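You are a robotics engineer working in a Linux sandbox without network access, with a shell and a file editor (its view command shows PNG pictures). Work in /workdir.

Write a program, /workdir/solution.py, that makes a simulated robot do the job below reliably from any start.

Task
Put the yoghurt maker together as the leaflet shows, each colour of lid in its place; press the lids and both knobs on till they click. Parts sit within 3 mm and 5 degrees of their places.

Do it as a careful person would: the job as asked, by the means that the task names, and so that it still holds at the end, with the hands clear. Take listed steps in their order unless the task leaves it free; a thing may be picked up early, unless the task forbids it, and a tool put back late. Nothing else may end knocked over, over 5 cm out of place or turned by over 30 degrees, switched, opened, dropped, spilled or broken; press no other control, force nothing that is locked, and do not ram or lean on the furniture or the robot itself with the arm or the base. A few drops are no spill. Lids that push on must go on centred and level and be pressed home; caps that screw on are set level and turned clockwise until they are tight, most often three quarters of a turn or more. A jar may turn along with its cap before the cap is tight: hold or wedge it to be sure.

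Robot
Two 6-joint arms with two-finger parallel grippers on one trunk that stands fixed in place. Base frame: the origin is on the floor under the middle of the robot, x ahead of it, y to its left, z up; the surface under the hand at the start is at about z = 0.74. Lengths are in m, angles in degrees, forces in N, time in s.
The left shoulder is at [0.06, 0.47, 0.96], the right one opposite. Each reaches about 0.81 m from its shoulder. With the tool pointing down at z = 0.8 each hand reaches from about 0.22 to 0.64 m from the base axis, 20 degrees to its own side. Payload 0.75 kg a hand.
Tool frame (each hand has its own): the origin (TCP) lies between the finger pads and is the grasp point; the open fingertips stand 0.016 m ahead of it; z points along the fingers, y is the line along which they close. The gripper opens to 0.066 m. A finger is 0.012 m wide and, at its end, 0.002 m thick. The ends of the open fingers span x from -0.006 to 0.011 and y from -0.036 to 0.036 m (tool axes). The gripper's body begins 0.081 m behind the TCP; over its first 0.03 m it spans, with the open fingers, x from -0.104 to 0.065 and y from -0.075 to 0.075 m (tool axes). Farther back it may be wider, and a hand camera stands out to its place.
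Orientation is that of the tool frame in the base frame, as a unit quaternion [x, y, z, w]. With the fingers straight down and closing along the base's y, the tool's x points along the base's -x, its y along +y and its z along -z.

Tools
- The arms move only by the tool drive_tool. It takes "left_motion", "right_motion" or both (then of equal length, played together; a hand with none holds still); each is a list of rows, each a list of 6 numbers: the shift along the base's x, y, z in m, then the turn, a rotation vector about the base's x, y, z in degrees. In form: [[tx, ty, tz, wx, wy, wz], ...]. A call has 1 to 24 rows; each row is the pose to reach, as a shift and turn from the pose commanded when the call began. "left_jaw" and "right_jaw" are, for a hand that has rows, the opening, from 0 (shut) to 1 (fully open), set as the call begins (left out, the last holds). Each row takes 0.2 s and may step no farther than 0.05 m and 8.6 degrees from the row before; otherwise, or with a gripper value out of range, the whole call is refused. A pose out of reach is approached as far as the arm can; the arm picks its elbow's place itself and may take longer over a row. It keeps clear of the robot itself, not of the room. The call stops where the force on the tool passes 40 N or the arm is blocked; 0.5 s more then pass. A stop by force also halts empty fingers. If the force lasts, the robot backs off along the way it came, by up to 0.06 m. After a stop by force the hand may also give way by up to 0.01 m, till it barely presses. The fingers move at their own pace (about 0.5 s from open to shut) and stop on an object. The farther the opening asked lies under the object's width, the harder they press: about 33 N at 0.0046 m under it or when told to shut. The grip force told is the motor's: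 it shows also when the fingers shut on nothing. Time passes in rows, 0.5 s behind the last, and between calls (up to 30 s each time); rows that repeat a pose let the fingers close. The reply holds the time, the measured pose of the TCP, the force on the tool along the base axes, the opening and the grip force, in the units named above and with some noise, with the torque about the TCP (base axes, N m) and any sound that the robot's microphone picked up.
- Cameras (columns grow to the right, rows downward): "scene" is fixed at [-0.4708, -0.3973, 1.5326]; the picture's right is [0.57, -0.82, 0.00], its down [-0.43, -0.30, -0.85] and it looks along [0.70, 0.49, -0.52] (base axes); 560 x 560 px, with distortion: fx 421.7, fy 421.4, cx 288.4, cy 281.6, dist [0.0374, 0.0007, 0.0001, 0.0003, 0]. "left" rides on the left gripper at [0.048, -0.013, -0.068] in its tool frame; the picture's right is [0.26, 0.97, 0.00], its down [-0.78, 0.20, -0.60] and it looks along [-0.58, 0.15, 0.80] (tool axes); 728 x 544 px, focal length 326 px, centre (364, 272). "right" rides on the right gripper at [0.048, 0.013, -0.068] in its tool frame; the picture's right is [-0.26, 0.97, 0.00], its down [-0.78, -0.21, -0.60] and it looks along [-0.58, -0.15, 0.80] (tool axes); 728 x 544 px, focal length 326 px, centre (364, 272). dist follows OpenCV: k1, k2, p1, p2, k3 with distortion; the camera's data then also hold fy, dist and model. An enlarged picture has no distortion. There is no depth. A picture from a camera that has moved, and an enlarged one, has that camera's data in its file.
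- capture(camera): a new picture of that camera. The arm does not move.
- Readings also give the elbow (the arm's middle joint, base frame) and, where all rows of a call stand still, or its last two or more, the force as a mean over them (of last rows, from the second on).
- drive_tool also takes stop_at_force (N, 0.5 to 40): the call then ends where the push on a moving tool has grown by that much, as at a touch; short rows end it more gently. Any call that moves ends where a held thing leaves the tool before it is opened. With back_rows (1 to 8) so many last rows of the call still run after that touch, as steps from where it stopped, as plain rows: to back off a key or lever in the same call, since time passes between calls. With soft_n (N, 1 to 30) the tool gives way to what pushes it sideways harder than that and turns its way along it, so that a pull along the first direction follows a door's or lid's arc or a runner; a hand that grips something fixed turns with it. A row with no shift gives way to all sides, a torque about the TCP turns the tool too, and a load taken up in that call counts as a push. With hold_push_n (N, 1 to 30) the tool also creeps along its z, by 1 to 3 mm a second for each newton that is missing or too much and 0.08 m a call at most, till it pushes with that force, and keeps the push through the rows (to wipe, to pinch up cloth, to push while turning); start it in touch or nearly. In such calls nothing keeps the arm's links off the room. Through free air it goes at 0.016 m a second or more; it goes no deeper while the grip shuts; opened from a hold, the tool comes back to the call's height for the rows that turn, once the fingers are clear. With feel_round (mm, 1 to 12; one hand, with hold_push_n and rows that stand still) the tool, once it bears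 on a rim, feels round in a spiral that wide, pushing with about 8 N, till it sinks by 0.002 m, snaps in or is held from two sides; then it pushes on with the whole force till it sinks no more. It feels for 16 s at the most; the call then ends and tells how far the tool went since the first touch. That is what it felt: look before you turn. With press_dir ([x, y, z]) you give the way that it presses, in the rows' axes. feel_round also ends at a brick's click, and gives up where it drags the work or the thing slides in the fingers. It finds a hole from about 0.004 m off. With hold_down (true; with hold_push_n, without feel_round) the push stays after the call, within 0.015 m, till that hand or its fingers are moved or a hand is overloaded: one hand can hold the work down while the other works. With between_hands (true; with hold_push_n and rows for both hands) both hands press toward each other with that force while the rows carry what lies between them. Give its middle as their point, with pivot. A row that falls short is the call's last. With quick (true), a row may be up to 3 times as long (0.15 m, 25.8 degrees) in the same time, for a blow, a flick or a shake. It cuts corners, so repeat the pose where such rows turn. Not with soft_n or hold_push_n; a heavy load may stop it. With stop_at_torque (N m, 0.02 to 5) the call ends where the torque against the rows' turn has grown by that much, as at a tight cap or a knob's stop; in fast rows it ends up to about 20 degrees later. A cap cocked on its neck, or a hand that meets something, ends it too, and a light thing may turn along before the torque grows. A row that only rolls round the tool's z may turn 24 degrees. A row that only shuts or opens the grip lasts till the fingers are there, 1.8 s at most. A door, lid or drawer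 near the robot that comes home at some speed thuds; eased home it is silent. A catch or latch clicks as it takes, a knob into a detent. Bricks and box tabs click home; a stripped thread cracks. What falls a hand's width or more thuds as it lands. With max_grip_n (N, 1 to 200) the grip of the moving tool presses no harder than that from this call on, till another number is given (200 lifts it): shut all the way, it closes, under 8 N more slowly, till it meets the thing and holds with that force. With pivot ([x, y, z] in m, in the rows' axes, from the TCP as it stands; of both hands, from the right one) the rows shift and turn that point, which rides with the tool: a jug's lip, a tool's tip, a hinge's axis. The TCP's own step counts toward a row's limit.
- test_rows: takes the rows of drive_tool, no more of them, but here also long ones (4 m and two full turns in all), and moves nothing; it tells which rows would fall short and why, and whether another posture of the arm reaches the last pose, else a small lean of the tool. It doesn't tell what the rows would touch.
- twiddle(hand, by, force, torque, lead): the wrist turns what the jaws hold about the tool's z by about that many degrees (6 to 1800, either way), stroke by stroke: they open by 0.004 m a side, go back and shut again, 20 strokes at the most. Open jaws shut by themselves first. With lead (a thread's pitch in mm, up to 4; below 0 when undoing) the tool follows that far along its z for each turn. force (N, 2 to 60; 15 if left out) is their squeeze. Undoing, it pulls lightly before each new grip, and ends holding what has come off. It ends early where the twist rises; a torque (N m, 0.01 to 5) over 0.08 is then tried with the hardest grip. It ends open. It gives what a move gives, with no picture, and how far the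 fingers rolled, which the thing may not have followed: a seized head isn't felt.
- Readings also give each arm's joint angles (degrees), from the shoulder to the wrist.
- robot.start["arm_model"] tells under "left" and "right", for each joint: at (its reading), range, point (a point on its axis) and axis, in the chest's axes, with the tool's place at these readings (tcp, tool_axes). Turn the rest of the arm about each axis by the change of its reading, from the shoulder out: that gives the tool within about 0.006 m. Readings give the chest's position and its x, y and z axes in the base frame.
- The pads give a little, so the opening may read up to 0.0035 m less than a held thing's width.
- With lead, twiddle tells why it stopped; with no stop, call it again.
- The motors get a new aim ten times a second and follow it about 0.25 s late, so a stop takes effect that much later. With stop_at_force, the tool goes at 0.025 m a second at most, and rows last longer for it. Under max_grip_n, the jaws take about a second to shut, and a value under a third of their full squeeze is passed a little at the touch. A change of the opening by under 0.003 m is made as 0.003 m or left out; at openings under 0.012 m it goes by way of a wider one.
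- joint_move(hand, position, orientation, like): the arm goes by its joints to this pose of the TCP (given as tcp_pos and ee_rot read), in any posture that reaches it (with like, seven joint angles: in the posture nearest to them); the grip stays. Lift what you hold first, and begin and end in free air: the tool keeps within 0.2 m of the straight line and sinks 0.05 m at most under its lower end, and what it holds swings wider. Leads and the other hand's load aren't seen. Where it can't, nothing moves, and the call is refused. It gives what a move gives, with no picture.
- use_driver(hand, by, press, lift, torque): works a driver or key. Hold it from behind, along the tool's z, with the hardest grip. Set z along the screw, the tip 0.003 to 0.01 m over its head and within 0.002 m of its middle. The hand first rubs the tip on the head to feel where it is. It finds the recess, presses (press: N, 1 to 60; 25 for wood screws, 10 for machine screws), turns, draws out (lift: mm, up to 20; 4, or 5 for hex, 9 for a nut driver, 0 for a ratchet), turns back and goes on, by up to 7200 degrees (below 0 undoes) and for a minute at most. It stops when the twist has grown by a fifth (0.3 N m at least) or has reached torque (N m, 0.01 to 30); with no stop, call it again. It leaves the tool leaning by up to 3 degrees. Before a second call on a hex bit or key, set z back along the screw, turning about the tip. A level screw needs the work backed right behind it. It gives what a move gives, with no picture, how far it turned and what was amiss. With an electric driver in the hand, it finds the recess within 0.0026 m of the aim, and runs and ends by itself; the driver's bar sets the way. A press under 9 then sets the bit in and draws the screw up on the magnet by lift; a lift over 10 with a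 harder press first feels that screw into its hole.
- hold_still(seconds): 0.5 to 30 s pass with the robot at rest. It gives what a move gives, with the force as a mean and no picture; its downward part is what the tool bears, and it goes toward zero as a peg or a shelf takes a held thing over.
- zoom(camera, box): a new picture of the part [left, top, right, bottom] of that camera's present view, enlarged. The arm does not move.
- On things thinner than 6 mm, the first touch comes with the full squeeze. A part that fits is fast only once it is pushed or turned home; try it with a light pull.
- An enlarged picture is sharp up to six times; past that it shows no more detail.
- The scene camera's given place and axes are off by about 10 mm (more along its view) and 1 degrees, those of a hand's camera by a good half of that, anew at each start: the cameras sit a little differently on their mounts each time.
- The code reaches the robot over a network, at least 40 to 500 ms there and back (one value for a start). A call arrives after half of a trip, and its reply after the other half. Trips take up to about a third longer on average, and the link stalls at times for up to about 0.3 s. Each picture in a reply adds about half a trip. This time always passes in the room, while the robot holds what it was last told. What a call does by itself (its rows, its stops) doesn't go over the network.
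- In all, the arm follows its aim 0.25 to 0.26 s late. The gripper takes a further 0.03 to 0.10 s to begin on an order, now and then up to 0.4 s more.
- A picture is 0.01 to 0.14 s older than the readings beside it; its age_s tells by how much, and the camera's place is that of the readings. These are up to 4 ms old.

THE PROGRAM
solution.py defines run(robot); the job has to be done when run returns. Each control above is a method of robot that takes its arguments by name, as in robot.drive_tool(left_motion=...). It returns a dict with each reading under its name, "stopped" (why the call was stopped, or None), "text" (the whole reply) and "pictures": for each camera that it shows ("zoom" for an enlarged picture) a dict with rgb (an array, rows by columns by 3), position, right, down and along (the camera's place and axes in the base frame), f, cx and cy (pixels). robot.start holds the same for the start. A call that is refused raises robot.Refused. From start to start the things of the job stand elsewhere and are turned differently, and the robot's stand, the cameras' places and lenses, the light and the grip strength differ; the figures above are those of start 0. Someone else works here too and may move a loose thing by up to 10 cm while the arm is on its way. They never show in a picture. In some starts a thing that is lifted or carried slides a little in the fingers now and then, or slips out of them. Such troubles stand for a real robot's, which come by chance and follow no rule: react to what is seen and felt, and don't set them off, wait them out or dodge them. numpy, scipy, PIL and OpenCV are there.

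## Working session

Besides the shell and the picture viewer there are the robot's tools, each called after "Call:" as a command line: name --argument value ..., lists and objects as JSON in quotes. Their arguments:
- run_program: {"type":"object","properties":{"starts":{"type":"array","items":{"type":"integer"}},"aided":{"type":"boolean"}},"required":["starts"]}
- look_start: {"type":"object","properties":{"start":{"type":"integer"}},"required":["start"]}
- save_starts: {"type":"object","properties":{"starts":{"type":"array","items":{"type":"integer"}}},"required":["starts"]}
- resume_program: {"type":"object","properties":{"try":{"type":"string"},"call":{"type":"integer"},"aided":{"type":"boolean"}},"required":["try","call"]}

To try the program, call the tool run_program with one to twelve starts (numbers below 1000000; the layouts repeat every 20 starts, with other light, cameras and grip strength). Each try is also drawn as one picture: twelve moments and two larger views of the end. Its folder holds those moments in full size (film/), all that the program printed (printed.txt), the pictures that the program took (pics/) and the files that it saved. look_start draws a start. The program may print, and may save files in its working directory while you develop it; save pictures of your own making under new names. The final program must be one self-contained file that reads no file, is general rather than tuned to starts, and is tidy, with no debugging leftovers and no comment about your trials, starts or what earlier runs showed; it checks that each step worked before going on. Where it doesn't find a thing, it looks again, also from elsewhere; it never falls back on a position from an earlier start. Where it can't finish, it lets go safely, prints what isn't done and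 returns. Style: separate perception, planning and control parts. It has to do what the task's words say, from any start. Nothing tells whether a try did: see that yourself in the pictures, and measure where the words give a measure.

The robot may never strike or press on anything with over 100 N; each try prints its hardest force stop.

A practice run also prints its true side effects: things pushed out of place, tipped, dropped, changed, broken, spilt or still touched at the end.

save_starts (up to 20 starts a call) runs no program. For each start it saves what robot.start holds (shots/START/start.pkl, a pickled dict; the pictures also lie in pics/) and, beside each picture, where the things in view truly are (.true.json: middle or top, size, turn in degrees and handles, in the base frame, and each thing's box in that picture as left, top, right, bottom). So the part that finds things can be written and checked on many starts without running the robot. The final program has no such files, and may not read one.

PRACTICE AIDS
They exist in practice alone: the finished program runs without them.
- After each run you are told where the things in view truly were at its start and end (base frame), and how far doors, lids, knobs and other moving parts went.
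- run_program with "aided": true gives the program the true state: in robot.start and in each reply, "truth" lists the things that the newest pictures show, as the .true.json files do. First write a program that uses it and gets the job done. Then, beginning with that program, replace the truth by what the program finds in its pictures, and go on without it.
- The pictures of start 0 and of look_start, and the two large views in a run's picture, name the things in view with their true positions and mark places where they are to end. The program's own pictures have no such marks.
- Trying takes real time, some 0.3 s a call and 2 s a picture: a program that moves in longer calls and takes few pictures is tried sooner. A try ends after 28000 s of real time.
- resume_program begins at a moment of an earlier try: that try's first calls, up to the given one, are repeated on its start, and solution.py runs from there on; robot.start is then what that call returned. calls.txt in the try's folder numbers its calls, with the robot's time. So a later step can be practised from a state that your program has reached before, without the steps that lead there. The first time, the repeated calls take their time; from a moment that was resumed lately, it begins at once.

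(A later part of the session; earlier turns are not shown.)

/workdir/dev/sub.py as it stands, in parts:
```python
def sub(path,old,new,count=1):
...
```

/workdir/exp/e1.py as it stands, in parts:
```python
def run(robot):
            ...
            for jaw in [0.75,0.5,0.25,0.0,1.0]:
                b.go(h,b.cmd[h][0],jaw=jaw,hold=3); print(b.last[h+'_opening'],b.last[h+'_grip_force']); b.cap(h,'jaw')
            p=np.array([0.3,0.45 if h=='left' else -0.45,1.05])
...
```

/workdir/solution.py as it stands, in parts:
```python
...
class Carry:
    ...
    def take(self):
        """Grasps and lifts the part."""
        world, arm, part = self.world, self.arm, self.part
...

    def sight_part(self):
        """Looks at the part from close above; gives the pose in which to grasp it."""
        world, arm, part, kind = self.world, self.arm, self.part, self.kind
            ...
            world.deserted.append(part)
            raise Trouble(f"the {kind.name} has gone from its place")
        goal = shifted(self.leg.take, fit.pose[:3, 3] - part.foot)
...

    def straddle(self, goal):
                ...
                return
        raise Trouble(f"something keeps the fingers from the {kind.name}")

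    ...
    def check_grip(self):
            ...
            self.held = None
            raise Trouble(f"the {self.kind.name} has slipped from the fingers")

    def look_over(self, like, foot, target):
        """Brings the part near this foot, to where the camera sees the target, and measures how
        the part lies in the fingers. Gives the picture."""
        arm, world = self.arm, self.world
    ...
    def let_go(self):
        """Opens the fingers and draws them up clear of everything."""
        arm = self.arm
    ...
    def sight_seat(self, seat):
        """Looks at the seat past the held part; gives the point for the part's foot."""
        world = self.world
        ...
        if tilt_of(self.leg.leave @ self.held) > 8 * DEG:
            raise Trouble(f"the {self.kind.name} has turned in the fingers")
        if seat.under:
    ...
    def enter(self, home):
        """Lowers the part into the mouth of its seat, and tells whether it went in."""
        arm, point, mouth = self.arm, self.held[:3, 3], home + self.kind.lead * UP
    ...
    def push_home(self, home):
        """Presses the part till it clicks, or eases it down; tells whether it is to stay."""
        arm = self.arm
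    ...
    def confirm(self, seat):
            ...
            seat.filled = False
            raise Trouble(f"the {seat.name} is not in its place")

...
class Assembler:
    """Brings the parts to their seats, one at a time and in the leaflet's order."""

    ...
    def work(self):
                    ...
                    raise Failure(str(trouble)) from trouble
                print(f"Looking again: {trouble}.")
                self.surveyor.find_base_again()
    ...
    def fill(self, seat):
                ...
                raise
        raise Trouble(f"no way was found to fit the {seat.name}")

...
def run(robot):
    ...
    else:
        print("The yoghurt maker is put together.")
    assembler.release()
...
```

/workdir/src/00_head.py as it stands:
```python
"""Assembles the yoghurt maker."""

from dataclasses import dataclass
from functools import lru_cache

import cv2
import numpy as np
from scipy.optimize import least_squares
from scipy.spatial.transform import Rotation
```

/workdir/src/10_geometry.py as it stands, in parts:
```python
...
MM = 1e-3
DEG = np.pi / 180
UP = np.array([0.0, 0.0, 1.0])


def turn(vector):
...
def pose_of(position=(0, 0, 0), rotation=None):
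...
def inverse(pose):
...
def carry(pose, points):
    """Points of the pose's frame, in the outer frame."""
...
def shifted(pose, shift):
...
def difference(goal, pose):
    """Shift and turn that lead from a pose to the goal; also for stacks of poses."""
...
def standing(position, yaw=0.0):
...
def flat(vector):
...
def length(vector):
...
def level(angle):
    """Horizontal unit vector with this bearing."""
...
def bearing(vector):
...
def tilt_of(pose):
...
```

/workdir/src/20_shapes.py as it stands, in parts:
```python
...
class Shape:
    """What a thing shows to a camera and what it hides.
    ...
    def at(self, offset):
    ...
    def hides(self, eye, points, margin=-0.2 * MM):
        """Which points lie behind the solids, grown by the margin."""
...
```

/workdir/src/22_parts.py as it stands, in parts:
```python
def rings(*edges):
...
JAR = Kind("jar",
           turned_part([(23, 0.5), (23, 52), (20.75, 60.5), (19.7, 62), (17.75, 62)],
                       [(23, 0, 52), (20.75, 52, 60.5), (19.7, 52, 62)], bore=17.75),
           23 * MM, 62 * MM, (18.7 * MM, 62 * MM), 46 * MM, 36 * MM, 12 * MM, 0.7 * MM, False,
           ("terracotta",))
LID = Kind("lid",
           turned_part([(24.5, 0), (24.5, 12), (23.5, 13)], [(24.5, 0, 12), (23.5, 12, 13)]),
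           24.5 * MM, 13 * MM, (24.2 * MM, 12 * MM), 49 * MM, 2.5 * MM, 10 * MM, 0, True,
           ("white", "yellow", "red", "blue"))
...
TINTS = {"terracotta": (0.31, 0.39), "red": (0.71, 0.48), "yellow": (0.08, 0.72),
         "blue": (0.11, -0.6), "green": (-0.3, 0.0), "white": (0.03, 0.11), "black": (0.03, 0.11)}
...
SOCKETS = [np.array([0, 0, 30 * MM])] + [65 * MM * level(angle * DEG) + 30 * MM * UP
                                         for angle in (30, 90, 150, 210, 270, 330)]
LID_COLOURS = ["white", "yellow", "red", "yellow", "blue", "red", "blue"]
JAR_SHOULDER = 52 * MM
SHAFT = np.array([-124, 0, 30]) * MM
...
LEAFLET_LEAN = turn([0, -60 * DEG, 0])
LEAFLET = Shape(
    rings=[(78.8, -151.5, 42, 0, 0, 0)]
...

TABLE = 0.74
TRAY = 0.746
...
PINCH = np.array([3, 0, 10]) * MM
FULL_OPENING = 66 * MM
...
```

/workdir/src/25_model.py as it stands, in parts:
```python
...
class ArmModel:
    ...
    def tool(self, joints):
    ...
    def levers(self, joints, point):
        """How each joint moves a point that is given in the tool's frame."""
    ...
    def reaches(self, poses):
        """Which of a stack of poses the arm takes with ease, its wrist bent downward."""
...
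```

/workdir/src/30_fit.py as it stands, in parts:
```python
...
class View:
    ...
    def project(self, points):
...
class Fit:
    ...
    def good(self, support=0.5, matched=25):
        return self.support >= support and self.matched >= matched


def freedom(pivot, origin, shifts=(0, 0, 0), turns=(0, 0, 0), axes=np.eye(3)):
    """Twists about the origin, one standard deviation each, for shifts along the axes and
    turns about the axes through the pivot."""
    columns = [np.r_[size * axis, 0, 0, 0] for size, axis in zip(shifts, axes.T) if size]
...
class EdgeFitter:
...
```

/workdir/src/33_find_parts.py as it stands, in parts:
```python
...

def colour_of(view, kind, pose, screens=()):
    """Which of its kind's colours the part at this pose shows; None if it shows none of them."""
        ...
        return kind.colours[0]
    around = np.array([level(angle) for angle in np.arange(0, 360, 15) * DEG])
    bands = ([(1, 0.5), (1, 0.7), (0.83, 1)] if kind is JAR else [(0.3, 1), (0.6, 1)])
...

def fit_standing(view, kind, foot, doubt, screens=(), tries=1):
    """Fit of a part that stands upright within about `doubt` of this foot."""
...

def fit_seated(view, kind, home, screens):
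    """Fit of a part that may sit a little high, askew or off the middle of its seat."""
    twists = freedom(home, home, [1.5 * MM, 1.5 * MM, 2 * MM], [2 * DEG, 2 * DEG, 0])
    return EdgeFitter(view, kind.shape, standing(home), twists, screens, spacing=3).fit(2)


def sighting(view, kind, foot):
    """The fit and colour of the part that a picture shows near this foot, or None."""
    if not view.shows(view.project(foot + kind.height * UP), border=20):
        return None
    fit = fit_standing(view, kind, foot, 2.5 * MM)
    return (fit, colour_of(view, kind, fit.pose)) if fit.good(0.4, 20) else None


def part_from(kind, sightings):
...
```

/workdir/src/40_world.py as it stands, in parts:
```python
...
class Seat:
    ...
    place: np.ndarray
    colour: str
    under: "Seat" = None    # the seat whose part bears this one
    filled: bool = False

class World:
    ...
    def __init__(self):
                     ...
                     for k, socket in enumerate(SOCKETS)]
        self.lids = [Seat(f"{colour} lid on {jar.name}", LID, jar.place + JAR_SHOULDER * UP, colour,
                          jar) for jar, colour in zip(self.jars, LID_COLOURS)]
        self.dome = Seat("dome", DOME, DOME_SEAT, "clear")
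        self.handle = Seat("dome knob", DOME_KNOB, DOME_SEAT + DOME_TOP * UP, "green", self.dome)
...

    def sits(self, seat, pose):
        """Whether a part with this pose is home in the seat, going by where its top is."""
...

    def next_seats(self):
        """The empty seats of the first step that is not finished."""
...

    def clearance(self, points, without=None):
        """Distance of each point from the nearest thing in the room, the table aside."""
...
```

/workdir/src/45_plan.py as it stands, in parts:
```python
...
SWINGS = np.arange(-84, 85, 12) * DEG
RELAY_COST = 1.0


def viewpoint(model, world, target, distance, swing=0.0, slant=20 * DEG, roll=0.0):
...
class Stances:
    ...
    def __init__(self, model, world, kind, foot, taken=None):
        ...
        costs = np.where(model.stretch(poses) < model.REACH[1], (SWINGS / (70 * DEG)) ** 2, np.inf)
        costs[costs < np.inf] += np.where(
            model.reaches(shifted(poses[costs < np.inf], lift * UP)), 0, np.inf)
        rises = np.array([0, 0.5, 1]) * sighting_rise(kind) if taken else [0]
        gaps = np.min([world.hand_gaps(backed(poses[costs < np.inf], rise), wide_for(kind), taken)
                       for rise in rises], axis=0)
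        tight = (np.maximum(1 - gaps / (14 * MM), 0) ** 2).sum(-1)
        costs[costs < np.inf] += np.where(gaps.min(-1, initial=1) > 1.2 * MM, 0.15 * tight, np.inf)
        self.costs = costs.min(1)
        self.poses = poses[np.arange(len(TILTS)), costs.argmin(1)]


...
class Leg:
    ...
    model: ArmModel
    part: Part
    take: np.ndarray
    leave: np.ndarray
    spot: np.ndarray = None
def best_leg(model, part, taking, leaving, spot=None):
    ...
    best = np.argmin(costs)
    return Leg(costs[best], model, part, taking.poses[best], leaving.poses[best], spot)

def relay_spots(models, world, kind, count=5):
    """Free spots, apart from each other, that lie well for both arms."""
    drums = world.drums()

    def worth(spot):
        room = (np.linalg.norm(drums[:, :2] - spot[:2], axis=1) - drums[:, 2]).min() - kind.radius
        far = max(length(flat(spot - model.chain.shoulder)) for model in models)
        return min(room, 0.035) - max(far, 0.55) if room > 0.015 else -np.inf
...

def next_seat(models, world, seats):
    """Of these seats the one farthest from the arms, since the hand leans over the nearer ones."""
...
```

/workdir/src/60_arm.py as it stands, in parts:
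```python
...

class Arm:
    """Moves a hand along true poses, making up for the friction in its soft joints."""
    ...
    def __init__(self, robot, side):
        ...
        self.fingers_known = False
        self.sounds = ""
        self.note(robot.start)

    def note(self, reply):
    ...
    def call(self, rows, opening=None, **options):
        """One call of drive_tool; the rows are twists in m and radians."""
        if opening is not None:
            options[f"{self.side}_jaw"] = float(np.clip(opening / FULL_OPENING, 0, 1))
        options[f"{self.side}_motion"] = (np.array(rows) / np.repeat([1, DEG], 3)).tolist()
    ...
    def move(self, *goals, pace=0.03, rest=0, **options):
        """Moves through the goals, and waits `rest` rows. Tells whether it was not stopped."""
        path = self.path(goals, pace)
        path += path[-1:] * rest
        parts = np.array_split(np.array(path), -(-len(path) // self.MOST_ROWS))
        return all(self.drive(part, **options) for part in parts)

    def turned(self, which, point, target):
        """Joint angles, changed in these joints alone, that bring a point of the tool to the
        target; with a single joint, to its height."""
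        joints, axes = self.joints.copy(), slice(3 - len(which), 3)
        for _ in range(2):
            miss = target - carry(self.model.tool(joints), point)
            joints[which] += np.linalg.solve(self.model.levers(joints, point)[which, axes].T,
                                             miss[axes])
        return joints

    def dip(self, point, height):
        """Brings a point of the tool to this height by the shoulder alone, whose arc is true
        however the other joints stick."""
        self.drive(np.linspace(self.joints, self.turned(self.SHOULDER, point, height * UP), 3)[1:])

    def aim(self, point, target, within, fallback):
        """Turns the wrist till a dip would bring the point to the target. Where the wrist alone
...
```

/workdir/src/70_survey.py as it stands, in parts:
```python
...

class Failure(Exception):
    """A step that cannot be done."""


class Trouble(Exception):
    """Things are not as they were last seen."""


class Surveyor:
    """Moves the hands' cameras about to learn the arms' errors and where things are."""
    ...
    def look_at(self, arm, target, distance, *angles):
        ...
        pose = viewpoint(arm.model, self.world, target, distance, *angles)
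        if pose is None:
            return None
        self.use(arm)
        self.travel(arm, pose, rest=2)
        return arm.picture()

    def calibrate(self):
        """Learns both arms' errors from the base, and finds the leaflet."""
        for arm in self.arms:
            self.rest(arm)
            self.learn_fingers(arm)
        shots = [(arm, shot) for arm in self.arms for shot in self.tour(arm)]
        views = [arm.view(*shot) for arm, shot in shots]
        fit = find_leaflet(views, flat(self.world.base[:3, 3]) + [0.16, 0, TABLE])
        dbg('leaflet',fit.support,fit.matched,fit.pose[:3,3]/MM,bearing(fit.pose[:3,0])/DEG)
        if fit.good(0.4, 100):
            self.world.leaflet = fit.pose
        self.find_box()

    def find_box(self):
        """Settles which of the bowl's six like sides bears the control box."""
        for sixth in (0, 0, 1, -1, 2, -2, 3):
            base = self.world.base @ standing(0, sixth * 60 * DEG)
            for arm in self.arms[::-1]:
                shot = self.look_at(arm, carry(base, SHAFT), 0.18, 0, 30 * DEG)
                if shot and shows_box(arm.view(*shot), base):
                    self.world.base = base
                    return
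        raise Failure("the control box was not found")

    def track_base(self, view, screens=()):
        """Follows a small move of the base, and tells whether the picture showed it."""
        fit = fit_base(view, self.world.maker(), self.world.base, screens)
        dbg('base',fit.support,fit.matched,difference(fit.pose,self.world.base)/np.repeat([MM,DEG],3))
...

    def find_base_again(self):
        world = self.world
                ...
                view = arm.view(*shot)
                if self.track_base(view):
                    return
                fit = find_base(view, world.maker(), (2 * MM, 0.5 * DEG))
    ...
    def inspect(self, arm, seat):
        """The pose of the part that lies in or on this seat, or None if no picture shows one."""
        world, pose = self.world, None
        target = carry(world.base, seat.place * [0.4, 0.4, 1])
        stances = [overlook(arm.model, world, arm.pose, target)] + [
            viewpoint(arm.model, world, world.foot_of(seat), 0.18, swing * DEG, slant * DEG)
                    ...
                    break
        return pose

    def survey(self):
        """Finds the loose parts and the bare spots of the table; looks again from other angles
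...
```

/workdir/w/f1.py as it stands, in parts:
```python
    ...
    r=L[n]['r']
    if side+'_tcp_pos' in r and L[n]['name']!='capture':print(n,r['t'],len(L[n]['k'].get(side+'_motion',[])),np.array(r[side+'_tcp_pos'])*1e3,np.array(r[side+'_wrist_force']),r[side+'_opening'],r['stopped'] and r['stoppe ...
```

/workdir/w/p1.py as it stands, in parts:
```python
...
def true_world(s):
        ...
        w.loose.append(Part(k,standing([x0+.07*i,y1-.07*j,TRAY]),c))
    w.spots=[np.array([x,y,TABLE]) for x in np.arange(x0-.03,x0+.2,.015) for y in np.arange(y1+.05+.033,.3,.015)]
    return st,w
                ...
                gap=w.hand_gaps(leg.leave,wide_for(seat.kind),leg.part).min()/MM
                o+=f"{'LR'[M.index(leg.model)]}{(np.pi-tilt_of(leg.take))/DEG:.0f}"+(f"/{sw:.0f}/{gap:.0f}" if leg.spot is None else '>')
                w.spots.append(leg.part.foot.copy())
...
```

```bash
cd /workdir && cp -r src /workdir/w/src_018 && cat > /tmp/e4.py <<'EOF'
import sys;sys.path.insert(0,'/workdir/dev')
from sub import sub
def cut(path,start,end,new):
    s=open(path).read();a=s.index(start);b=s.index(end,a) if end else len(s)
    open(path,'w').write(s[:a]+new+s[b:])
# ---- shapes
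sub('src/22_parts.py','''LID_COLOURS = ["white", "yellow", "red", "yellow", "blue", "red", "blue"]
''','')
cut('src/22_parts.py','LEAFLET = Shape(','TABLE = 0.74','''PANELS = Shape(lines=[(12, y, 0, 275, y, 0) for y in (-100.5, 0, 100.5)]
               + [(5, y, 0, 305, y, 0) for y in (-210, 210)]
               + [(x, -200, 0, x, 200, 0) for x in (5, 143.6, 274.8, 305)])

# Its view from above, with the control box at the bottom: the lids in the order of SOCKETS.
PLAN_CENTRE = np.array([78.8, -151.5, 0]) * MM
PLAN_LIDS = [PLAN_CENTRE + 0.412 * flat(socket) for socket in SOCKETS]
PLAN = sum((Shape(rings((10, 0))).at(lid) for lid in PLAN_LIDS),
           Shape(rings((42, 0))).at(PLAN_CENTRE))
LEAFLET = PANELS + PLAN

''')
# ---- perception
sub('src/33_find_parts.py','''def colour_of(view''','''def nearest_colour(view, points, colours):
    tint = np.median(tint_of(view.look_up(view.lab, view.project(points))), axis=0)
    return min(colours, key=lambda colour: length(tint - TINTS[colour]))


def colour_of(view''')
cut('src/33_find_parts.py','    around = np.array([level(angle)','def fit_standing','''    bands = [(1, 0.5), (1, 0.7), (0.83, 1)] if kind is JAR else [(0.3, 1), (0.6, 1)]
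    points = carry(pose, np.vstack([r * kind.radius * CIRCLE + z * kind.height * UP
                                    for r, z in bands]))
    seen = view.shows(view.project(points))
    for shape, place in [(kind.shape, pose), *screens]:
        back = inverse(place)
        seen &= ~shape.hides(carry(back, view.eye), carry(back, points), -0.5 * MM)
    if seen.sum() < 6:
        return None
    colour = nearest_colour(view, points[seen], [*kind.colours, *TINTS])
    return colour if colour in kind.colours else None


def read_plan(views, leaflet):
    """The colour of the lid for each socket, as most pictures of the leaflet show it, or None."""
    patches = np.array([lid + 8.2 * MM * CIRCLE for lid in PLAN_LIDS])    # clear of the knob
    twists = freedom(carry(leaflet, PLAN_CENTRE), leaflet[:3, 3], [2 * MM, 2 * MM, 0],
                     [0, 0, 1 * DEG], leaflet[:3, :3])
    readings = Counter()
    for view in views:
        if view.shows(view.project(carry(leaflet, patches))).all():
            fit = EdgeFitter(view, PLAN, leaflet, twists, spacing=3).fit(1)
            if fit.good(0.4, 40):
                readings[tuple(nearest_colour(view, carry(fit.pose, patch), LID.colours)
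                               for patch in patches)] += 1
    dbg('plan',dict(readings))
    return next((colours for colours, count in readings.items()
                 if count > max(1, readings.total() / 2)), None)


''')
sub('src/10_geometry.py','''UP = np.array([0.0, 0.0, 1.0])
''','''UP = np.array([0.0, 0.0, 1.0])
CIRCLE = np.array([(np.cos(angle), np.sin(angle), 0) for angle in np.arange(0, 360, 15) * DEG])
''')
sub('src/00_head.py','from dataclasses','from collections import Counter\nfrom dataclasses')
cut('src/33_find_parts.py','def fit_seated','def sighting','''def fit_seated(view, kind, home, screens):
    """Fit of a part that may sit a little high, askew or off the middle of its seat."""
    twists = freedom(home, home, [1.5 * MM, 1.5 * MM, 2 * MM], [2 * DEG, 2 * DEG, 0])
    return EdgeFitter(view, kind.shape, standing(home), twists, screens, spacing=3).fit(2)


def fit_perched(view, kind, home, screens):
    """Fit of a part that stands on the mouth of its seat."""
    mouth = home + 0.8 * kind.lead * UP
    twists = freedom(mouth, mouth, [3 * MM, 3 * MM, 2 * MM], [4 * DEG, 4 * DEG, 0])
    return EdgeFitter(view, kind.shape, standing(mouth), twists, screens, spacing=3).fit(4)


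''')
sub('src/30_fit.py','''        return self.support >= support and self.matched >= matched
''','''        return self.support >= support and self.matched >= matched

    def refuted(self):
        """Whether much of the shape ought to be in view, and is not there."""
        return self.support < 0.25 and self.matched > 250 * self.support
''')
# ---- world
sub('src/40_world.py','''    colour: str
    under: "Seat" = None    # the seat whose part bears this one
''','''    colour: str             # for a lid, None until the leaflet is read
    under: "Seat" = None    # the seat whose part bears this one
''')
sub('src/40_world.py','''        self.lids = [Seat(f"{colour} lid on {jar.name}", LID, jar.place + JAR_SHOULDER * UP, colour,
                          jar) for jar, colour in zip(self.jars, LID_COLOURS)]
''','''        self.lids = [Seat(f"lid of {jar.name}", LID, jar.place + JAR_SHOULDER * UP, None, jar)
                     for jar in self.jars]
''')
cut('src/40_world.py','    def sits(self','    def next_seats','''    def offset(self, seat, pose):
        """How far the top of a part with this pose lies from where it belongs in the seat."""
        top = seat.kind.rim[1] * UP
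        return carry(pose, top) - self.foot_of(seat) - top

    def sits(self, seat, pose):
        offset = self.offset(seat, pose)
        return length(flat(offset)) < 3.5 * MM and offset[2] < 2 * MM and tilt_of(pose) < 5 * DEG

''')
sub('src/40_world.py','''    def clearance(self''','''    def room_at(self, spot, kind):
        """The gap that would be left round a part standing on this spot."""
        drums = self.drums()
        return (np.linalg.norm(drums[:, :2] - spot[:2], axis=1) - drums[:, 2]).min() - kind.radius

    def clearance(self''')
# ---- planning
cut('src/45_plan.py','        costs[costs < np.inf] += np.where(\n            model.reaches','        self.costs = ','''        costs[costs < np.inf] += np.where(
            model.reaches(shifted(poses[costs < np.inf], lift * UP)), 0, np.inf)
        near = poses[costs < np.inf]
        rises = np.array([0, 0.5, 1]) * sighting_rise(kind) if taken else [0]
        gaps = np.min([world.hand_gaps(backed(near, rise), wide_for(kind), taken)
                       for rise in rises], axis=0)
        tight = (np.maximum(1 - gaps / (14 * MM), 0) ** 2).sum(-1)
        costs[costs < np.inf] += np.where(gaps.min(-1, initial=1) > 1.2 * MM,
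                                          0.15 * tight + AWKWARD_COST * ~model.reaches(near), np.inf)
''')
sub('src/45_plan.py','RELAY_COST = 1.0\n','RELAY_COST = 1.0\nAWKWARD_COST = 3.0                          # of a grasp with the wrist nearly straight\n')
sub('src/45_plan.py','''    part: Part
    take: np.ndarray''','''    part: Part
    tilt: int               # index into TILTS
    take: np.ndarray''')
sub('src/45_plan.py','model, part, taking.poses[best]','model, part, best, taking.poses[best]')
cut('src/45_plan.py','    drums = world.drums()\n\n    def worth','        far = ','''    def worth(spot):
        room = world.room_at(spot, kind)
''')
sub('src/45_plan.py','def next_seat(','''def parking_places(world, leg):
    """Poses and spots for setting down the part of a leg that is broken off, the nearest to
    its old place first."""
    kind, old, tried = leg.part.kind, leg.part.foot, []
    for spot in sorted(world.spots, key=lambda spot: length(spot - old)):
        if world.room_at(spot, kind) > 6 * MM and all(length(spot - t) > 0.04 for t in tried):
            stances = Stances(leg.model, world, kind, spot)
            if stances.costs[leg.tilt] < np.inf:
                tried.append(spot)
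                yield stances.poses[leg.tilt], spot
    yield leg.take, old


def next_seat(''')
# ---- arm
cut('src/60_arm.py','        path = self.path(goals, pace)\n        path += path[-1:] * rest','    def turned','''        path = self.path(goals, pace)
        path, stalls = np.array(path + path[-1:] * rest), 0
        while len(path):
            rows = np.array_split(path, -(-len(path) // self.MOST_ROWS))[0]
            if not self.drive(rows, **options):
                return False
            gaps = np.linalg.norm((self.model.tool(rows) - self.pose)[:, :3, 3], axis=1)
            short = "out of reach" in self.reply["text"] and gaps[-1] > 15 * MM
            stalls += short
            if stalls > 3:
                raise Trouble(f"the {self.side} arm falls short of its way")
            path = path[gaps.argmin() if short else len(rows):]
        return True

    def rise(self, point, height):
        """Goes straight up until a point of the tool is at this height, unless it is there."""
        missing = height - carry(self.pose, point)[2]
        if missing > 3 * MM:
            self.move(shifted(self.pose, missing * UP))

''')
sub('src/60_arm.py','''class Arm:''','''class Failure(Exception):
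    """A step that cannot be done."""


class Trouble(Exception):
    """Things are not as they were last seen, or a move has gone amiss."""


class Arm:''')
sub('src/60_arm.py','''        self.sounds = ""
        self.note''','''        self.sounds = ""
        self.held = None        # the pose, in the tool's frame, of the part between the fingers
        self.note''')
cut('src/70_survey.py','class Failure','class Surveyor','')
# ---- survey
sub('src/70_survey.py','''        if pose is None:
            return None
        self.use(arm)
        self.travel(arm, pose, rest=2)
''','''        if pose is None or arm.held is not None:
            return None
        self.use(arm)
        self.travel(arm, pose, rest=2, opening=FULL_OPENING)
''')
cut('src/70_survey.py','    def calibrate(self):','    def find_box','''    def calibrate(self):
        """Learns both arms' errors from the base; gives the pictures that were taken."""
        for arm in self.arms:
            self.rest(arm)
            self.learn_fingers(arm)
        shots = [(arm, shot) for arm in self.arms for shot in self.tour(arm)]
        return [arm.view(*shot) for arm, shot in shots]

    def read_leaflet(self, views):
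        """Finds the leaflet behind the base and reads from it where each colour of lid goes;
        takes more pictures where these do not show it."""
        world = self.world
        for arm, swing in product(self.nearest_first(), (0, 20, -20)):
            fit = find_leaflet(views, flat(world.base[:3, 3]) + [0.16, 0, TABLE])
            dbg('leaflet',fit.support,fit.matched,fit.pose[:3,3]/MM,bearing(fit.pose[:3,0])/DEG)
            if fit.good(0.4, 100):
                world.leaflet = fit.pose
                if colours := read_plan(views, fit.pose):
                    for seat, colour in zip(world.lids, colours):
                        seat.colour = colour
                    return
            shots = [self.look_at(arm, carry(world.leaflet, PLAN_CENTRE), distance, swing * DEG,
                                  45 * DEG) for distance in (0.28, 0.22)]
            views = views + [arm.view(*shot) for shot in shots if shot]
        raise Failure("the leaflet could not be read")

''')
sub('src/00_head.py','from functools import lru_cache\n','from functools import lru_cache\nfrom itertools import islice, product\n')
cut('src/70_survey.py','    def track_base','    def find_base_again','''    def track_base(self, view, screens=(), without=None):
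        """Follows a small move of the base, and tells whether the picture showed it."""
        fit = fit_base(view, self.world.maker(without), self.world.base, screens)
        dbg('base',fit.support,fit.matched,difference(fit.pose,self.world.base)/np.repeat([MM,DEG],3))
        if fit.good(0.4, 60):
            self.world.base = on_table(fit.pose)
        return fit.good(0.4, 60)

    def mind_base(self, view, screens=()):
        """Breaks off if a picture that was taken for another end shows the base to be gone."""
        world = self.world
        fit = fit_base(view, world.maker(), world.base, [*screens, *world.screens()[:-1]])
        dbg('mind',fit.support,fit.matched)
        if fit.refuted():
            self.find_base_again()
            raise Trouble("the base has been moved")

''')
cut('src/70_survey.py','            self.track_base(view)\n            screens','        return pose','''            self.track_base(view, without=seat)
            screens = world.screens(seat)
            for method in (fit_seated, fit_perched):
                fit = method(view, seat.kind, world.foot_of(seat), screens)
                colour = colour_of(view, seat.kind, fit.pose, screens)
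                dbg('seated' if method is fit_seated else 'perched',arm.sounds,fit.support,fit.matched,world.offset(seat,fit.pose)/MM,tilt_of(fit.pose)/DEG,colour,world.sits(seat,fit.pose))
                if fit.good(0.5, 20) and colour == seat.colour:
                    if world.sits(seat, fit.pose):
                        return fit.pose
                    sightings.append(fit)
''')
sub('src/70_survey.py','''        return pose

    def survey''','''        return max(sightings, key=lambda fit: fit.support).pose if sightings else None

    def survey''')
sub('src/70_survey.py','world, pose = self.world, None','world, sightings = self.world, []')
EOF
python3 /tmp/e4.py && cat > src/80_job.py <<'EOF'
# ---------------------------------------------------------------------------
# Control: fetching and fitting the parts.
# ---------------------------------------------------------------------------


class Slip(Trouble):
    """A part has left the fingers."""


class Carry:
    """One leg's work for one arm: taking a part and setting it down again."""

    def __init__(self, surveyor, arm, leg):
        self.surveyor, self.world, self.arm, self.leg = surveyor, surveyor.world, arm, leg
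        self.part, self.kind = leg.part, leg.part.kind

    @property
    def foot(self):
        return (self.arm.pose @ self.arm.held)[:3, 3]

    def holding(self, like, foot):
        return holding(self.arm.held, like, foot)

    def aloft(self, point):
        return np.r_[point[:2], self.world.travel_height()]

    def take(self):
        """Grasps and lifts the part."""
        self.grasp(self.sight_part(), self.part.pose)
        self.world.loose.remove(self.part)
        self.world.spots.append(self.part.foot.copy())
        self.lift()

    def sight_part(self):
        """Looks at the part from close above; gives the pose in which to grasp it."""
        world, arm, part, kind = self.world, self.arm, self.part, self.kind
        rise = sighting_rise(kind)
        high = max(world.travel_height() - part.foot[2] - kind.tips, rise)
        self.surveyor.use(arm)
        self.surveyor.travel(arm, backed(self.leg.take, high), backed(self.leg.take, rise), rest=2,
                             opening=FULL_OPENING)
        view = arm.look()
        fit = fit_standing(view, kind, part.foot, 3 * MM, world.screens(part), tries=2)
        dbg('sighted',fit.support,fit.matched,(fit.pose[:3,3]-part.foot)/MM,fit.pose[2,3]/MM,colour_of(view,kind,fit.pose))
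        if not fit.good(0.45, 40) or colour_of(view, kind, fit.pose) != part.colour:
            world.deserted.append(part)
            raise Trouble(f"the {kind.name} has gone from its place")
        if self.surveyor.base_is_gone(view):
            raise Trouble("the base has gone from its place")
        goal = shifted(self.leg.take, fit.pose[:3, 3] - part.foot)
        part.pose = fit.pose
        return goal

    def grasp(self, goal, pose):
        """Lowers the open fingers to the goal, and shuts them on the part that has this pose."""
        arm, kind = self.arm, self.kind
        above = backed(goal, kind.height - kind.tips + 6 * MM)
        for _ in range(3):
            arm.move(above, pace=0.015, opening=wide_for(kind))
            dbg('above',(carry(above,PINCH)-carry(arm.pose,PINCH))/MM)
            arm.aim(PINCH, carry(above, PINCH), 2.5 * MM, above)
            arm.move(goal, pace=0.012, stop_at_force=TOUCH)
            dbg('down',(carry(goal,PINCH)-carry(arm.pose,PINCH))/MM)
            arm.settle(goal, PINCH, 1.4 * MM)
            dbg('settled',(carry(goal,PINCH)-carry(arm.pose,PINCH))/MM)
            if length(carry(goal, PINCH) - carry(arm.pose, PINCH)) < 3.5 * MM:
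                break
        else:
            raise Trouble(f"something keeps the fingers from the {kind.name}")
        arm.set_opening(0)
        dbg('gripped',arm.opening/MM,arm.reply[arm.side+'_grip_force'])
        if abs(arm.opening - kind.width) > 4 * MM:
            raise Trouble(f"the fingers missed the {kind.name}")
        arm.held = inverse(arm.pose) @ pose
        arm.held[1, 3] = 0

    def lift(self):
        self.arm.rise(self.arm.held[:3, 3], self.world.travel_height())
        self.check_grip()

    def check_grip(self):
        if self.arm.opening < self.kind.width / 2:
            self.arm.held = None
            raise Slip(f"the {self.kind.name} has slipped from the fingers")

    def look_over(self, like, foot, target):
        """Brings the part near this foot, to where the camera sees the target, and measures how
        the part lies in the fingers. Gives the picture, and the part as a screen in it."""
        arm = self.arm
        over = self.holding(like, self.aloft(foot))
        self.surveyor.use(arm)
        self.surveyor.travel(arm, overlook(arm.model, self.world, over, target), rest=2)
        self.check_grip()
        view = arm.look()
        for doubt in (1, 3):
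            fit = fit_held(view, self.kind, arm.held, doubt)
            dbg('held',fit.support,fit.matched,difference(inverse(view.tool)@fit.pose,arm.held)/np.repeat([MM,DEG],3),arm.opening/MM)
            if fit.good(0.5 if doubt == 1 else 0.4, 30):
                arm.held = inverse(view.tool) @ fit.pose
                break
        return view, [(self.kind.shape, view.tool @ arm.held)]

    def put_down(self, like, spot):
        arm = self.arm
        if self.surveyor.base_is_gone(*self.look_over(like, spot, spot)):
            self.surveyor.find_base_again()
            raise Trouble("the base has gone from its place")
        arm.move(self.holding(like, self.aloft(spot)))
        self.check_grip()
        arm.move(self.holding(like, spot + 10 * MM * UP), stop_at_force=TOUCH)
        if self.foot[2] < spot[2] + 20 * MM:
            arm.move(self.holding(like, spot - 1 * MM * UP), pace=0.006)
        for _ in range(2):
            if 1 * MM < self.foot[2] - spot[2] < 10 * MM:
                arm.dip(arm.held[:3, 3], spot[2] - 1 * MM)
        dbg('put',(self.foot-spot)/MM,np.array(arm.reply[arm.side+'_wrist_force']))
        self.check_grip()
        if self.foot[2] > spot[2] + 5 * MM:
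            raise Trouble(f"something is in the way under the {self.kind.name}")
        self.part.pose = standing(np.r_[self.foot[:2], spot[2]])
        self.world.loose.append(self.part)
        self.let_go()

    def let_go(self):
        """Opens the fingers and draws them up clear of everything."""
        arm = self.arm
        arm.held = None
        arm.set_opening(max(wide_for(self.kind), arm.opening))
        arm.rise(PINCH, self.world.travel_height() + 8 * MM)

    def give_up(self):
        """Leaves the hand empty and clear; a part that it still holds is set down first."""
        places = parking_places(self.world, self.leg) if self.arm.held is not None else ()
        for like, spot in islice(places, 4):
            with suppress(Trouble):
                self.lift()
                return self.put_down(like, spot)
            if self.arm.held is None:
                break
        self.let_go()


class Fitting(Carry):
    """A carry that ends with the part home in its seat."""

    PUSHES = (30, 35, 35)       # N, till the part clicks
    NUDGES = [(0, 0, 0)] * 3 + [1.5 * MM * level(angle * DEG) for angle in (0, 180, 90, 270)]

    def __init__(self, surveyor, arm, leg, seat):
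        super().__init__(surveyor, arm, leg)
        self.seat = seat

    def clicked(self):
        return "snap" in self.arm.sounds

    def insert(self):
        """Sets the part into its seat and lets go. One that slips out may have fallen into it."""
        self.arm.sounds = ""
        with suppress(Slip):
            for nudge in self.NUDGES:
                home = self.sight_seat() + nudge
                if self.enter(home) and self.push_home(home):
                    break
                self.lift()
            else:
                raise Trouble(f"the {self.seat.name} does not go in")
        self.seat.filled = True
        self.let_go()

    def sight_seat(self):
        """Looks at the seat past the held part; gives the point for the part's foot."""
        world, seat = self.world, self.seat
        view, screens = self.look_over(self.leg.leave, world.foot_of(seat), world.aim_for(seat))
        if not self.surveyor.track_base(view, screens):
            self.surveyor.find_base_again()
            raise Trouble("the base has gone from its place")
        if tilt_of(self.leg.leave @ self.arm.held) > 8 * DEG:
            raise Trouble(f"the {self.kind.name} has turned in the fingers")
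        if seat.under:
            foot = world.foot_of(seat.under)
            fit = fit_in_play(view, seat.under.kind, foot, screens + world.screens(seat.under))
            dbg('under',fit.support,fit.matched,(fit.pose[:3,3]-foot)/MM)
            if fit.good(0.55, 40):
                return world.foot_of(seat) + flat(fit.pose[:3, 3] - foot)
        return world.foot_of(seat)

    def enter(self, home):
        """Lowers the part into the mouth of its seat, and tells whether it went in."""
        arm, point, mouth = self.arm, self.arm.held[:3, 3], home + self.kind.lead * UP
        slope = arm.model.levers(arm.joints, point)[Arm.SHOULDER[0]]
        top, near, hover = (self.holding(self.leg.leave, place) for place in (
            self.aloft(home), mouth + 12 * MM * UP, mouth + 4.5 * MM * slope / slope[2]))
        arm.move(top, near)
        self.check_grip()
        for _ in range(4):
            arm.move(hover, pace=0.01)
            if 2 * MM < self.foot[2] - mouth[2] < 8 * MM:
                break
        dbg('hover',(self.foot-home)/MM)
        arm.aim(point, mouth, 0.6 * MM, hover)
        dbg('aimed',(self.foot-home)/MM,tilt_of(arm.pose@arm.held)/DEG)
        arm.dip(point, mouth[2] - 5.5 * MM)
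        dbg('dipped',(self.foot-home)/MM,tilt_of(arm.pose@arm.held)/DEG,np.array(arm.reply[arm.side+'_wrist_force']))
        if self.foot[2] > mouth[2] - 3 * MM:
            arm.press(shifted(arm.pose, -2 * MM * UP), point, 6)
            dbg('urged',(self.foot-home)/MM,tilt_of(arm.pose@arm.held)/DEG,np.array(arm.reply[arm.side+'_wrist_force']))
        self.check_grip()
        return self.foot[2] < mouth[2] - 2.5 * MM or self.clicked()

    def push_home(self, home):
        """Presses the part till it clicks, or eases it down; tells whether it is to stay."""
        arm, kind = self.arm, self.kind
        for force in self.PUSHES if kind.clicks else (4, 8):
            goal = self.holding(arm.pose, np.r_[self.foot[:2], home[2] - 1 * MM])
            arm.press(goal, carry(arm.held, kind.tips * UP), force)
            dbg('pressed',force,(self.foot-home)/MM,tilt_of(arm.pose@arm.held)/DEG,np.array(arm.reply[arm.side+'_wrist_force']),arm.opening/MM)
            if self.clicked() if kind.clicks else self.foot[2] < home[2] + 2 * MM:
                return True
        return kind.clicks and self.foot[2] < home[2] + 4 * MM

    def confirm(self):
        """Makes sure by sight that the part is home. One that has not clicked or stands proud
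        is pressed with the fingertips; one that has missed its seat is fitted anew."""
        world, seat, kind = self.world, self.seat, self.kind
        for force in (*self.PUSHES, None):
            pose = self.surveyor.inspect(self.arm, seat)
            if pose is None:
                break
            if world.sits(seat, pose) and (self.clicked() or not kind.clicks or force is None):
                return
            if force is None:
                break
            if kind.clicks and (self.clicked() or world.offset(seat, pose)[2] < kind.lead / 2):
                self.press_top(pose, force)
            else:
                seat.filled = False
                self.grasp_again(pose)
                self.lift()
                self.insert()
        if not self.clicked():
            seat.filled = False
            raise Trouble(f"the {seat.name} is not in its place")

    def press_top(self, pose, force):
        """Presses on the middle of the part with the shut fingers."""
        arm, rotation = self.arm, self.leg.leave[:3, :3]
        tip, top = lowest_tip(rotation), carry(pose, self.kind.height * UP)
        high, hover, low = (pose_of(place - rotation @ tip, rotation)
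                            for place in (self.aloft(top), top + 6 * MM * UP, top - 1 * MM * UP))
        self.surveyor.travel(arm, high, opening=0)
        arm.move(hover, pace=0.01)
        arm.aim(tip, top, 1.5 * MM, hover)
        arm.press(low, tip, force)
        arm.move(high)

    def grasp_again(self, pose):
        """Grasps the part where it is seen on the base."""
        middle = self.kind.tips * UP
        goal = shifted(self.leg.leave, carry(pose, middle) - middle - self.world.foot_of(self.seat))
        high = self.aloft(carry(goal, PINCH)) + 15 * MM * UP
        self.surveyor.travel(self.arm, shifted(goal, high - carry(goal, PINCH)))
        self.grasp(goal, pose)

    def centre_dome(self):
        """Slides the dome by its knob to the middle of the play that it has on the base."""
        world, arm = self.world, self.arm
        for _ in range(5):
            pose = self.surveyor.inspect(arm, world.dome)
            if pose is None or length(flat(world.offset(world.dome, pose))) < 1.5 * MM:
                return
            home = world.foot_of(self.seat)
            dbg('NOTE centring',world.offset(world.dome,pose)/MM)
            self.grasp_again(standing(home + flat(world.offset(world.dome, pose))))
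            arm.settle(self.holding(arm.pose, home), arm.held[:3, 3], 0.6 * MM)
            self.let_go()


class Assembler:
    """Brings the parts to their seats, one at a time and in the leaflet's order."""

    LEGS = 4
    SETBACKS = 20

    def __init__(self, robot):
        self.robot, self.world = robot, World()
        self.surveyor = Surveyor(robot, self.world)
        self.arms = {arm.model: arm for arm in self.surveyor.arms}

    def assemble(self):
        self.surveyor.read_leaflet(self.surveyor.calibrate())
        self.surveyor.find_box()
        self.surveyor.survey()
        self.work()

    def work(self):
        setbacks = 0
        while empty := self.world.next_seats():
            try:
                self.fill(next_seat(self.arms, self.world, empty))
            except Trouble as trouble:
                dbg('TROUBLE',trouble)
                setbacks += 1
                if setbacks > self.SETBACKS:
                    raise Failure(str(trouble)) from trouble
                print(f"Looking again: {trouble}.")
                self.surveyor.find_base_again()
                self.surveyor.survey()

    def fill(self, seat):
        """Brings a part to the seat, by way of the table where one grasp will not do."""
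        for _ in range(self.LEGS):
            leg = plan_leg(self.arms, self.world, seat)
            if leg is None:
                break
            job = Fitting(self.surveyor, self.arms[leg.model], leg, seat)
            dbg('=====',seat.name,seat.colour,job.arm.side,'tilt',TILTS[leg.tilt]/DEG,'from',leg.part.foot/MM,'spot',leg.spot)
            try:
                job.take()
                if leg.spot is not None:
                    job.put_down(leg.leave, leg.spot)
                    continue
                job.insert()
                job.confirm()
                if seat is self.world.handle:
                    job.centre_dome()
                return
            except (Trouble, Failure, self.robot.Refused):
                job.give_up()
                raise
        raise Trouble(f"no way was found to fit the {seat.name}")

    def withdraw(self):
        """Takes both hands away from the work."""
        for arm in self.surveyor.nearest_first():
            self.surveyor.rest(arm)


def run(robot):
    assembler = Assembler(robot)
    mishaps = (Trouble, Failure, robot.Refused)
    try:
        assembler.assemble()
        print("The yoghurt maker is put together.")
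    except mishaps as mishap:
        left = ", ".join(seat.name for seat in assembler.world.seats if not seat.filled)
        print(f"Stopped: {mishap}. Not fitted: {left}.")
    with suppress(*mishaps):
        assembler.withdraw()
EOF
cat > /tmp/e5.py <<'EOF'
import sys;sys.path.insert(0,'/workdir/dev')
from sub import sub
def cut(path,start,end,new):
    s=open(path).read();a=s.index(start);b=s.index(end,a) if end else len(s)
    open(path,'w').write(s[:a]+new+s[b:])
cut('src/70_survey.py','    def mind_base','    def find_base_again','''    def base_is_gone(self, view, screens=()):
        """Whether a picture that was taken for another end shows the base's place without it."""
        world = self.world
        screens = [*screens, *((part.kind.shape, part.pose) for part in world.loose)]
        fit = fit_base(view, world.maker(), world.base, screens)
        dbg('mind',fit.support,fit.matched)
        return fit.refuted()

''')
sub('src/70_survey.py','''        target = carry(world.base, seat.place * [0.4, 0.4, 1])
        stances = [overlook(arm.model, world, arm.pose, target)] + [''','''        stances = [overlook(arm.model, world, arm.pose, world.aim_for(seat))] + [''')
sub('src/40_world.py','''    def offset(self''','''    def aim_for(self, seat):
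        """The point to look at so as to see the seat and much of the base."""
        return carry(self.base, seat.place * [0.4, 0.4, 1])

    def offset(self''')
sub('src/33_find_parts.py','def fit_perched(','''def fit_in_play(view, kind, home, screens):
    """Fit of a part that is known to be in its seat, within the play that it has there."""
    twists = freedom(home, home, [kind.play, kind.play, 0.3 * MM])
    return EdgeFitter(view, kind.shape, standing(home), twists, screens, spacing=3).fit(1)


def fit_perched(''')
sub('src/00_head.py','from dataclasses','from contextlib import suppress\nfrom dataclasses')
sub('src/80_job.py','class Slip(Trouble):','TOUCH = 24      # N; the joints\' friction alone can read as two thirds of this\n\n\nclass Slip(Trouble):')
sub('src/80_job.py','---\n\n\nTOUCH','---\n\nTOUCH')
sub('src/60_arm.py','''        if opening is not None:
''','''        if opening is not None:
''')
sub('w/p1.py',"    w.spots=[","    for seat,c in zip(w.lids,['white','yellow','red','yellow','blue','red','blue']):seat.colour=c\n    w.spots=[")
sub('w/p1.py','(np.pi-tilt_of(leg.take))/DEG','TILTS[leg.tilt]/DEG')
sub('w/p1.py','''+(f"/{sw:.0f}/{gap:.0f}" if''','''+'!'*int((~leg.model.reaches(np.array([leg.take,leg.leave]))).sum())+(f"/{gap:.0f}" if''')
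EOF
python3 /tmp/e5.py && dev/build.sh && python3 --version && (python3 w/p1.py 0 1 2 3 4 5 6 7 8 9 > /tmp/pa.txt & python3 w/p1.py 10 11 12 13 14 15 16 17 18 19 > /tmp/pb.txt; wait; cat /tmp/pa.txt /tmp/pb.txt)
```

```text
2148 solution.py
Python 3.13.15
0 L16/4 | R0>L20/10 R20/10 R0>L12/10 R0>L8/2 R16/3 R0>L0/10 R36>L8/2 | R0>L20/5 R20/7 R0>L8/6 R0>L4/7 R16/5 R0>L0/6 R0>L4/6 | L8/14 | R4>L4/11 | 15
1 R4/4 | R0>L12/10 R12/10 R0>L12/10 R0>L12/2 R12/6 R0>L12/10 R24/3 | R0>L12/5 R12/8 R0>L12/5 R24/4 R8/5 R0>L12/5 R24/5 | L0/14 | R24/11 | 14
2 R8/4 | R24/10 R0>L16/10 R24/5 R12/10 R8/10 R0>L4/10 R24/4 | R24/5 R0>L16/6 R24/6 R8/5 R8/4 R0>L4/6 R20/4 | L12/14 | R24/11 | 13
3 R8/4 | R0>L0/10 R12/10 R0>L4/10 R0>L4/1 R12/10 R0>L0/10 R0>L12/2 | R0>L0/7 R12/5 R0>L0/5 R0>L0/5 R8/4 R0>L0/5 R24/4 | L0/14 | R28/11 | 16
4 R8/4 | R32/10 R0>L24/10 R28/8 R16/10 R12/7 R4>L12/10 R8>L12/3 | R32/5 R0>L24/6 R28/6 R16/5 R12/5 R0>L12/6 R24/5 | L20/14 | R28/11 | 14
5 R4/4 | R36/10 R0>L24/10 R28/8 R20/10 R12/8 R16>L8/10 R24/3 | R36/8 R0>L20/7 R28/5 R20/7 R12/8 R16>L4/5 R20/5 | L24/14 | R28/11 | 13
6 R4/4 | R28/10 R0>L20/10 R24/4 R12/10 R8/7 R0>L4/10 R24/3 | R28/6 R0>L20/5 R24/6 R12/5 R8/6 R0>L4/5 R20/5 | L20/14 | R24/11 | 14
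7 L4/4 | R0>L4/10 R24/10 R0>L4/10 R0>L8/3 R24/4 R0>L4/10 R8>L8/3 | R0>L4/6 L16/7 R0>L4/7 R0>L4/8 R0>L4/6 L24/6 R0>L4/4 | L0/14 | R8>L8/11 | 16
8 L12/4 | R24/10 R12/10 R0>L4/10 R24/4 R12/7 R0>L0/10 R0>L8/2 | R0>L12/6 R8/6 R0>L4/7 R0>L0/7 R8/4 R0>L0/7 R0>L0/4 | L0/14 | R24/11 | 15
9 L24/4 | R0>L28/10 R0>L24/9 R0>L20/9 R4>L12/2 R0>L8/9 R12>L4/10 R44>L8/2 | R0>L28/5 R0>L24/5 R0>L20/7 R0>L12/5 R0>L8/7 R0>L0/8 R0>L4/5 | L16/14 | R8>L12/11 | 21
10 R8/4 | R40/10 R28/10 R24/6 R0>L20/10 R20/3 R12/10 R12/2 | R40/6 R28/6 R24/6 R20>L20/7 R20/5 R8/5 R8/5 | L36/14 | R24/11 | 12
11 L16/4 | R0>L20/10 R20/10 R0>L12/10 R0>L8/3 R20/7 R0>L0/10 R0>L8/3 | R0>L20/6 R20/5 R0>L8/7 R0>L4/8 R16/4 R0>L0/7 R0>L0/4 | L8/14 | R4>L4/11 | 18
12 L16/4 | R0>L20/10 R24/10 R0>L8/10 R0>L8/2 R20/4 R0>L0/10 R0>L8/1 | R0>L16/5 R24/6 R0>L8/6 R0>L4/7 R20/5 R0>L0/6 R0>L4/6 | L4/14 | R0>L4/11 | 19
13 R4/4 | R24/10 R0>L20/10 R24/4 R8/10 R8/8 R0>L0/10 R24/4 | R24/7 R0>L16/7 R0>L12/8 R8/5 R8/4 R0>L4/7 R20/5 | L12/14 | R24/11 | 13
14 L12/4 | R4>L20/10 R0>L16/10 R0>L12/10 R4>L8/2 R12>L4/7 R20>L4/10 R32>L8/3 | R0>L20/6 L24/5 R0>L12/7 R4>L4/5 R4>L0/6 R4>L0/8 R4>L0/4 | L8/14 | R16>L4/11 | 18
15 R4/4 | R16/10 R16>L8/10 R16/7 R0/10 R4/9 R16>L4/10 R12/2 | R16/7 R16>L8/5 R12/5 R0/5 R4/4 R16>L0/5 R12/4 | L8/14 | R12/11 | 10
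16 R8/4 | R28/10 R0>L16/10 R12/10 R24/3 R8/4 R0>L4/10 R24/4 | R28/6 R0>L12/6 R8/7 R0>L8/6 R8/4 R0>L4/6 R20/4 | L12/14 | R24/11 | 13
17 L4/4 | R4>L0/10 R0>L4/9 R0>L4/10 R4>L8/2 R8>L4/8 R16>L4/10 L32/5 | R0>L0/7 L4/8 L20/7 R0>L0/5 R0>L0/6 L12/8 R0>L4/5 | L0/14 | R16>L0/11 | 15
18 R8/4 | R28/10 R0>L24/10 R24/3 R12/10 R12/5 R0>L4/10 R24/4 | R28/6 R0>L20/6 R24/6 R12/5 R8/4 R0>L4/6 R0>L4/6 | L20/14 | R24/11 | 14
19 R8/4 | R28/10 R12/10 R0>L8/10 R24/3 R8/10 R0>L4/10 R24/4 | R24/5 R8/7 R0>L8/6 R0>L4/6 R8/4 R0>L4/5 R20/4 | L8/14 | R24/11 | 13
```

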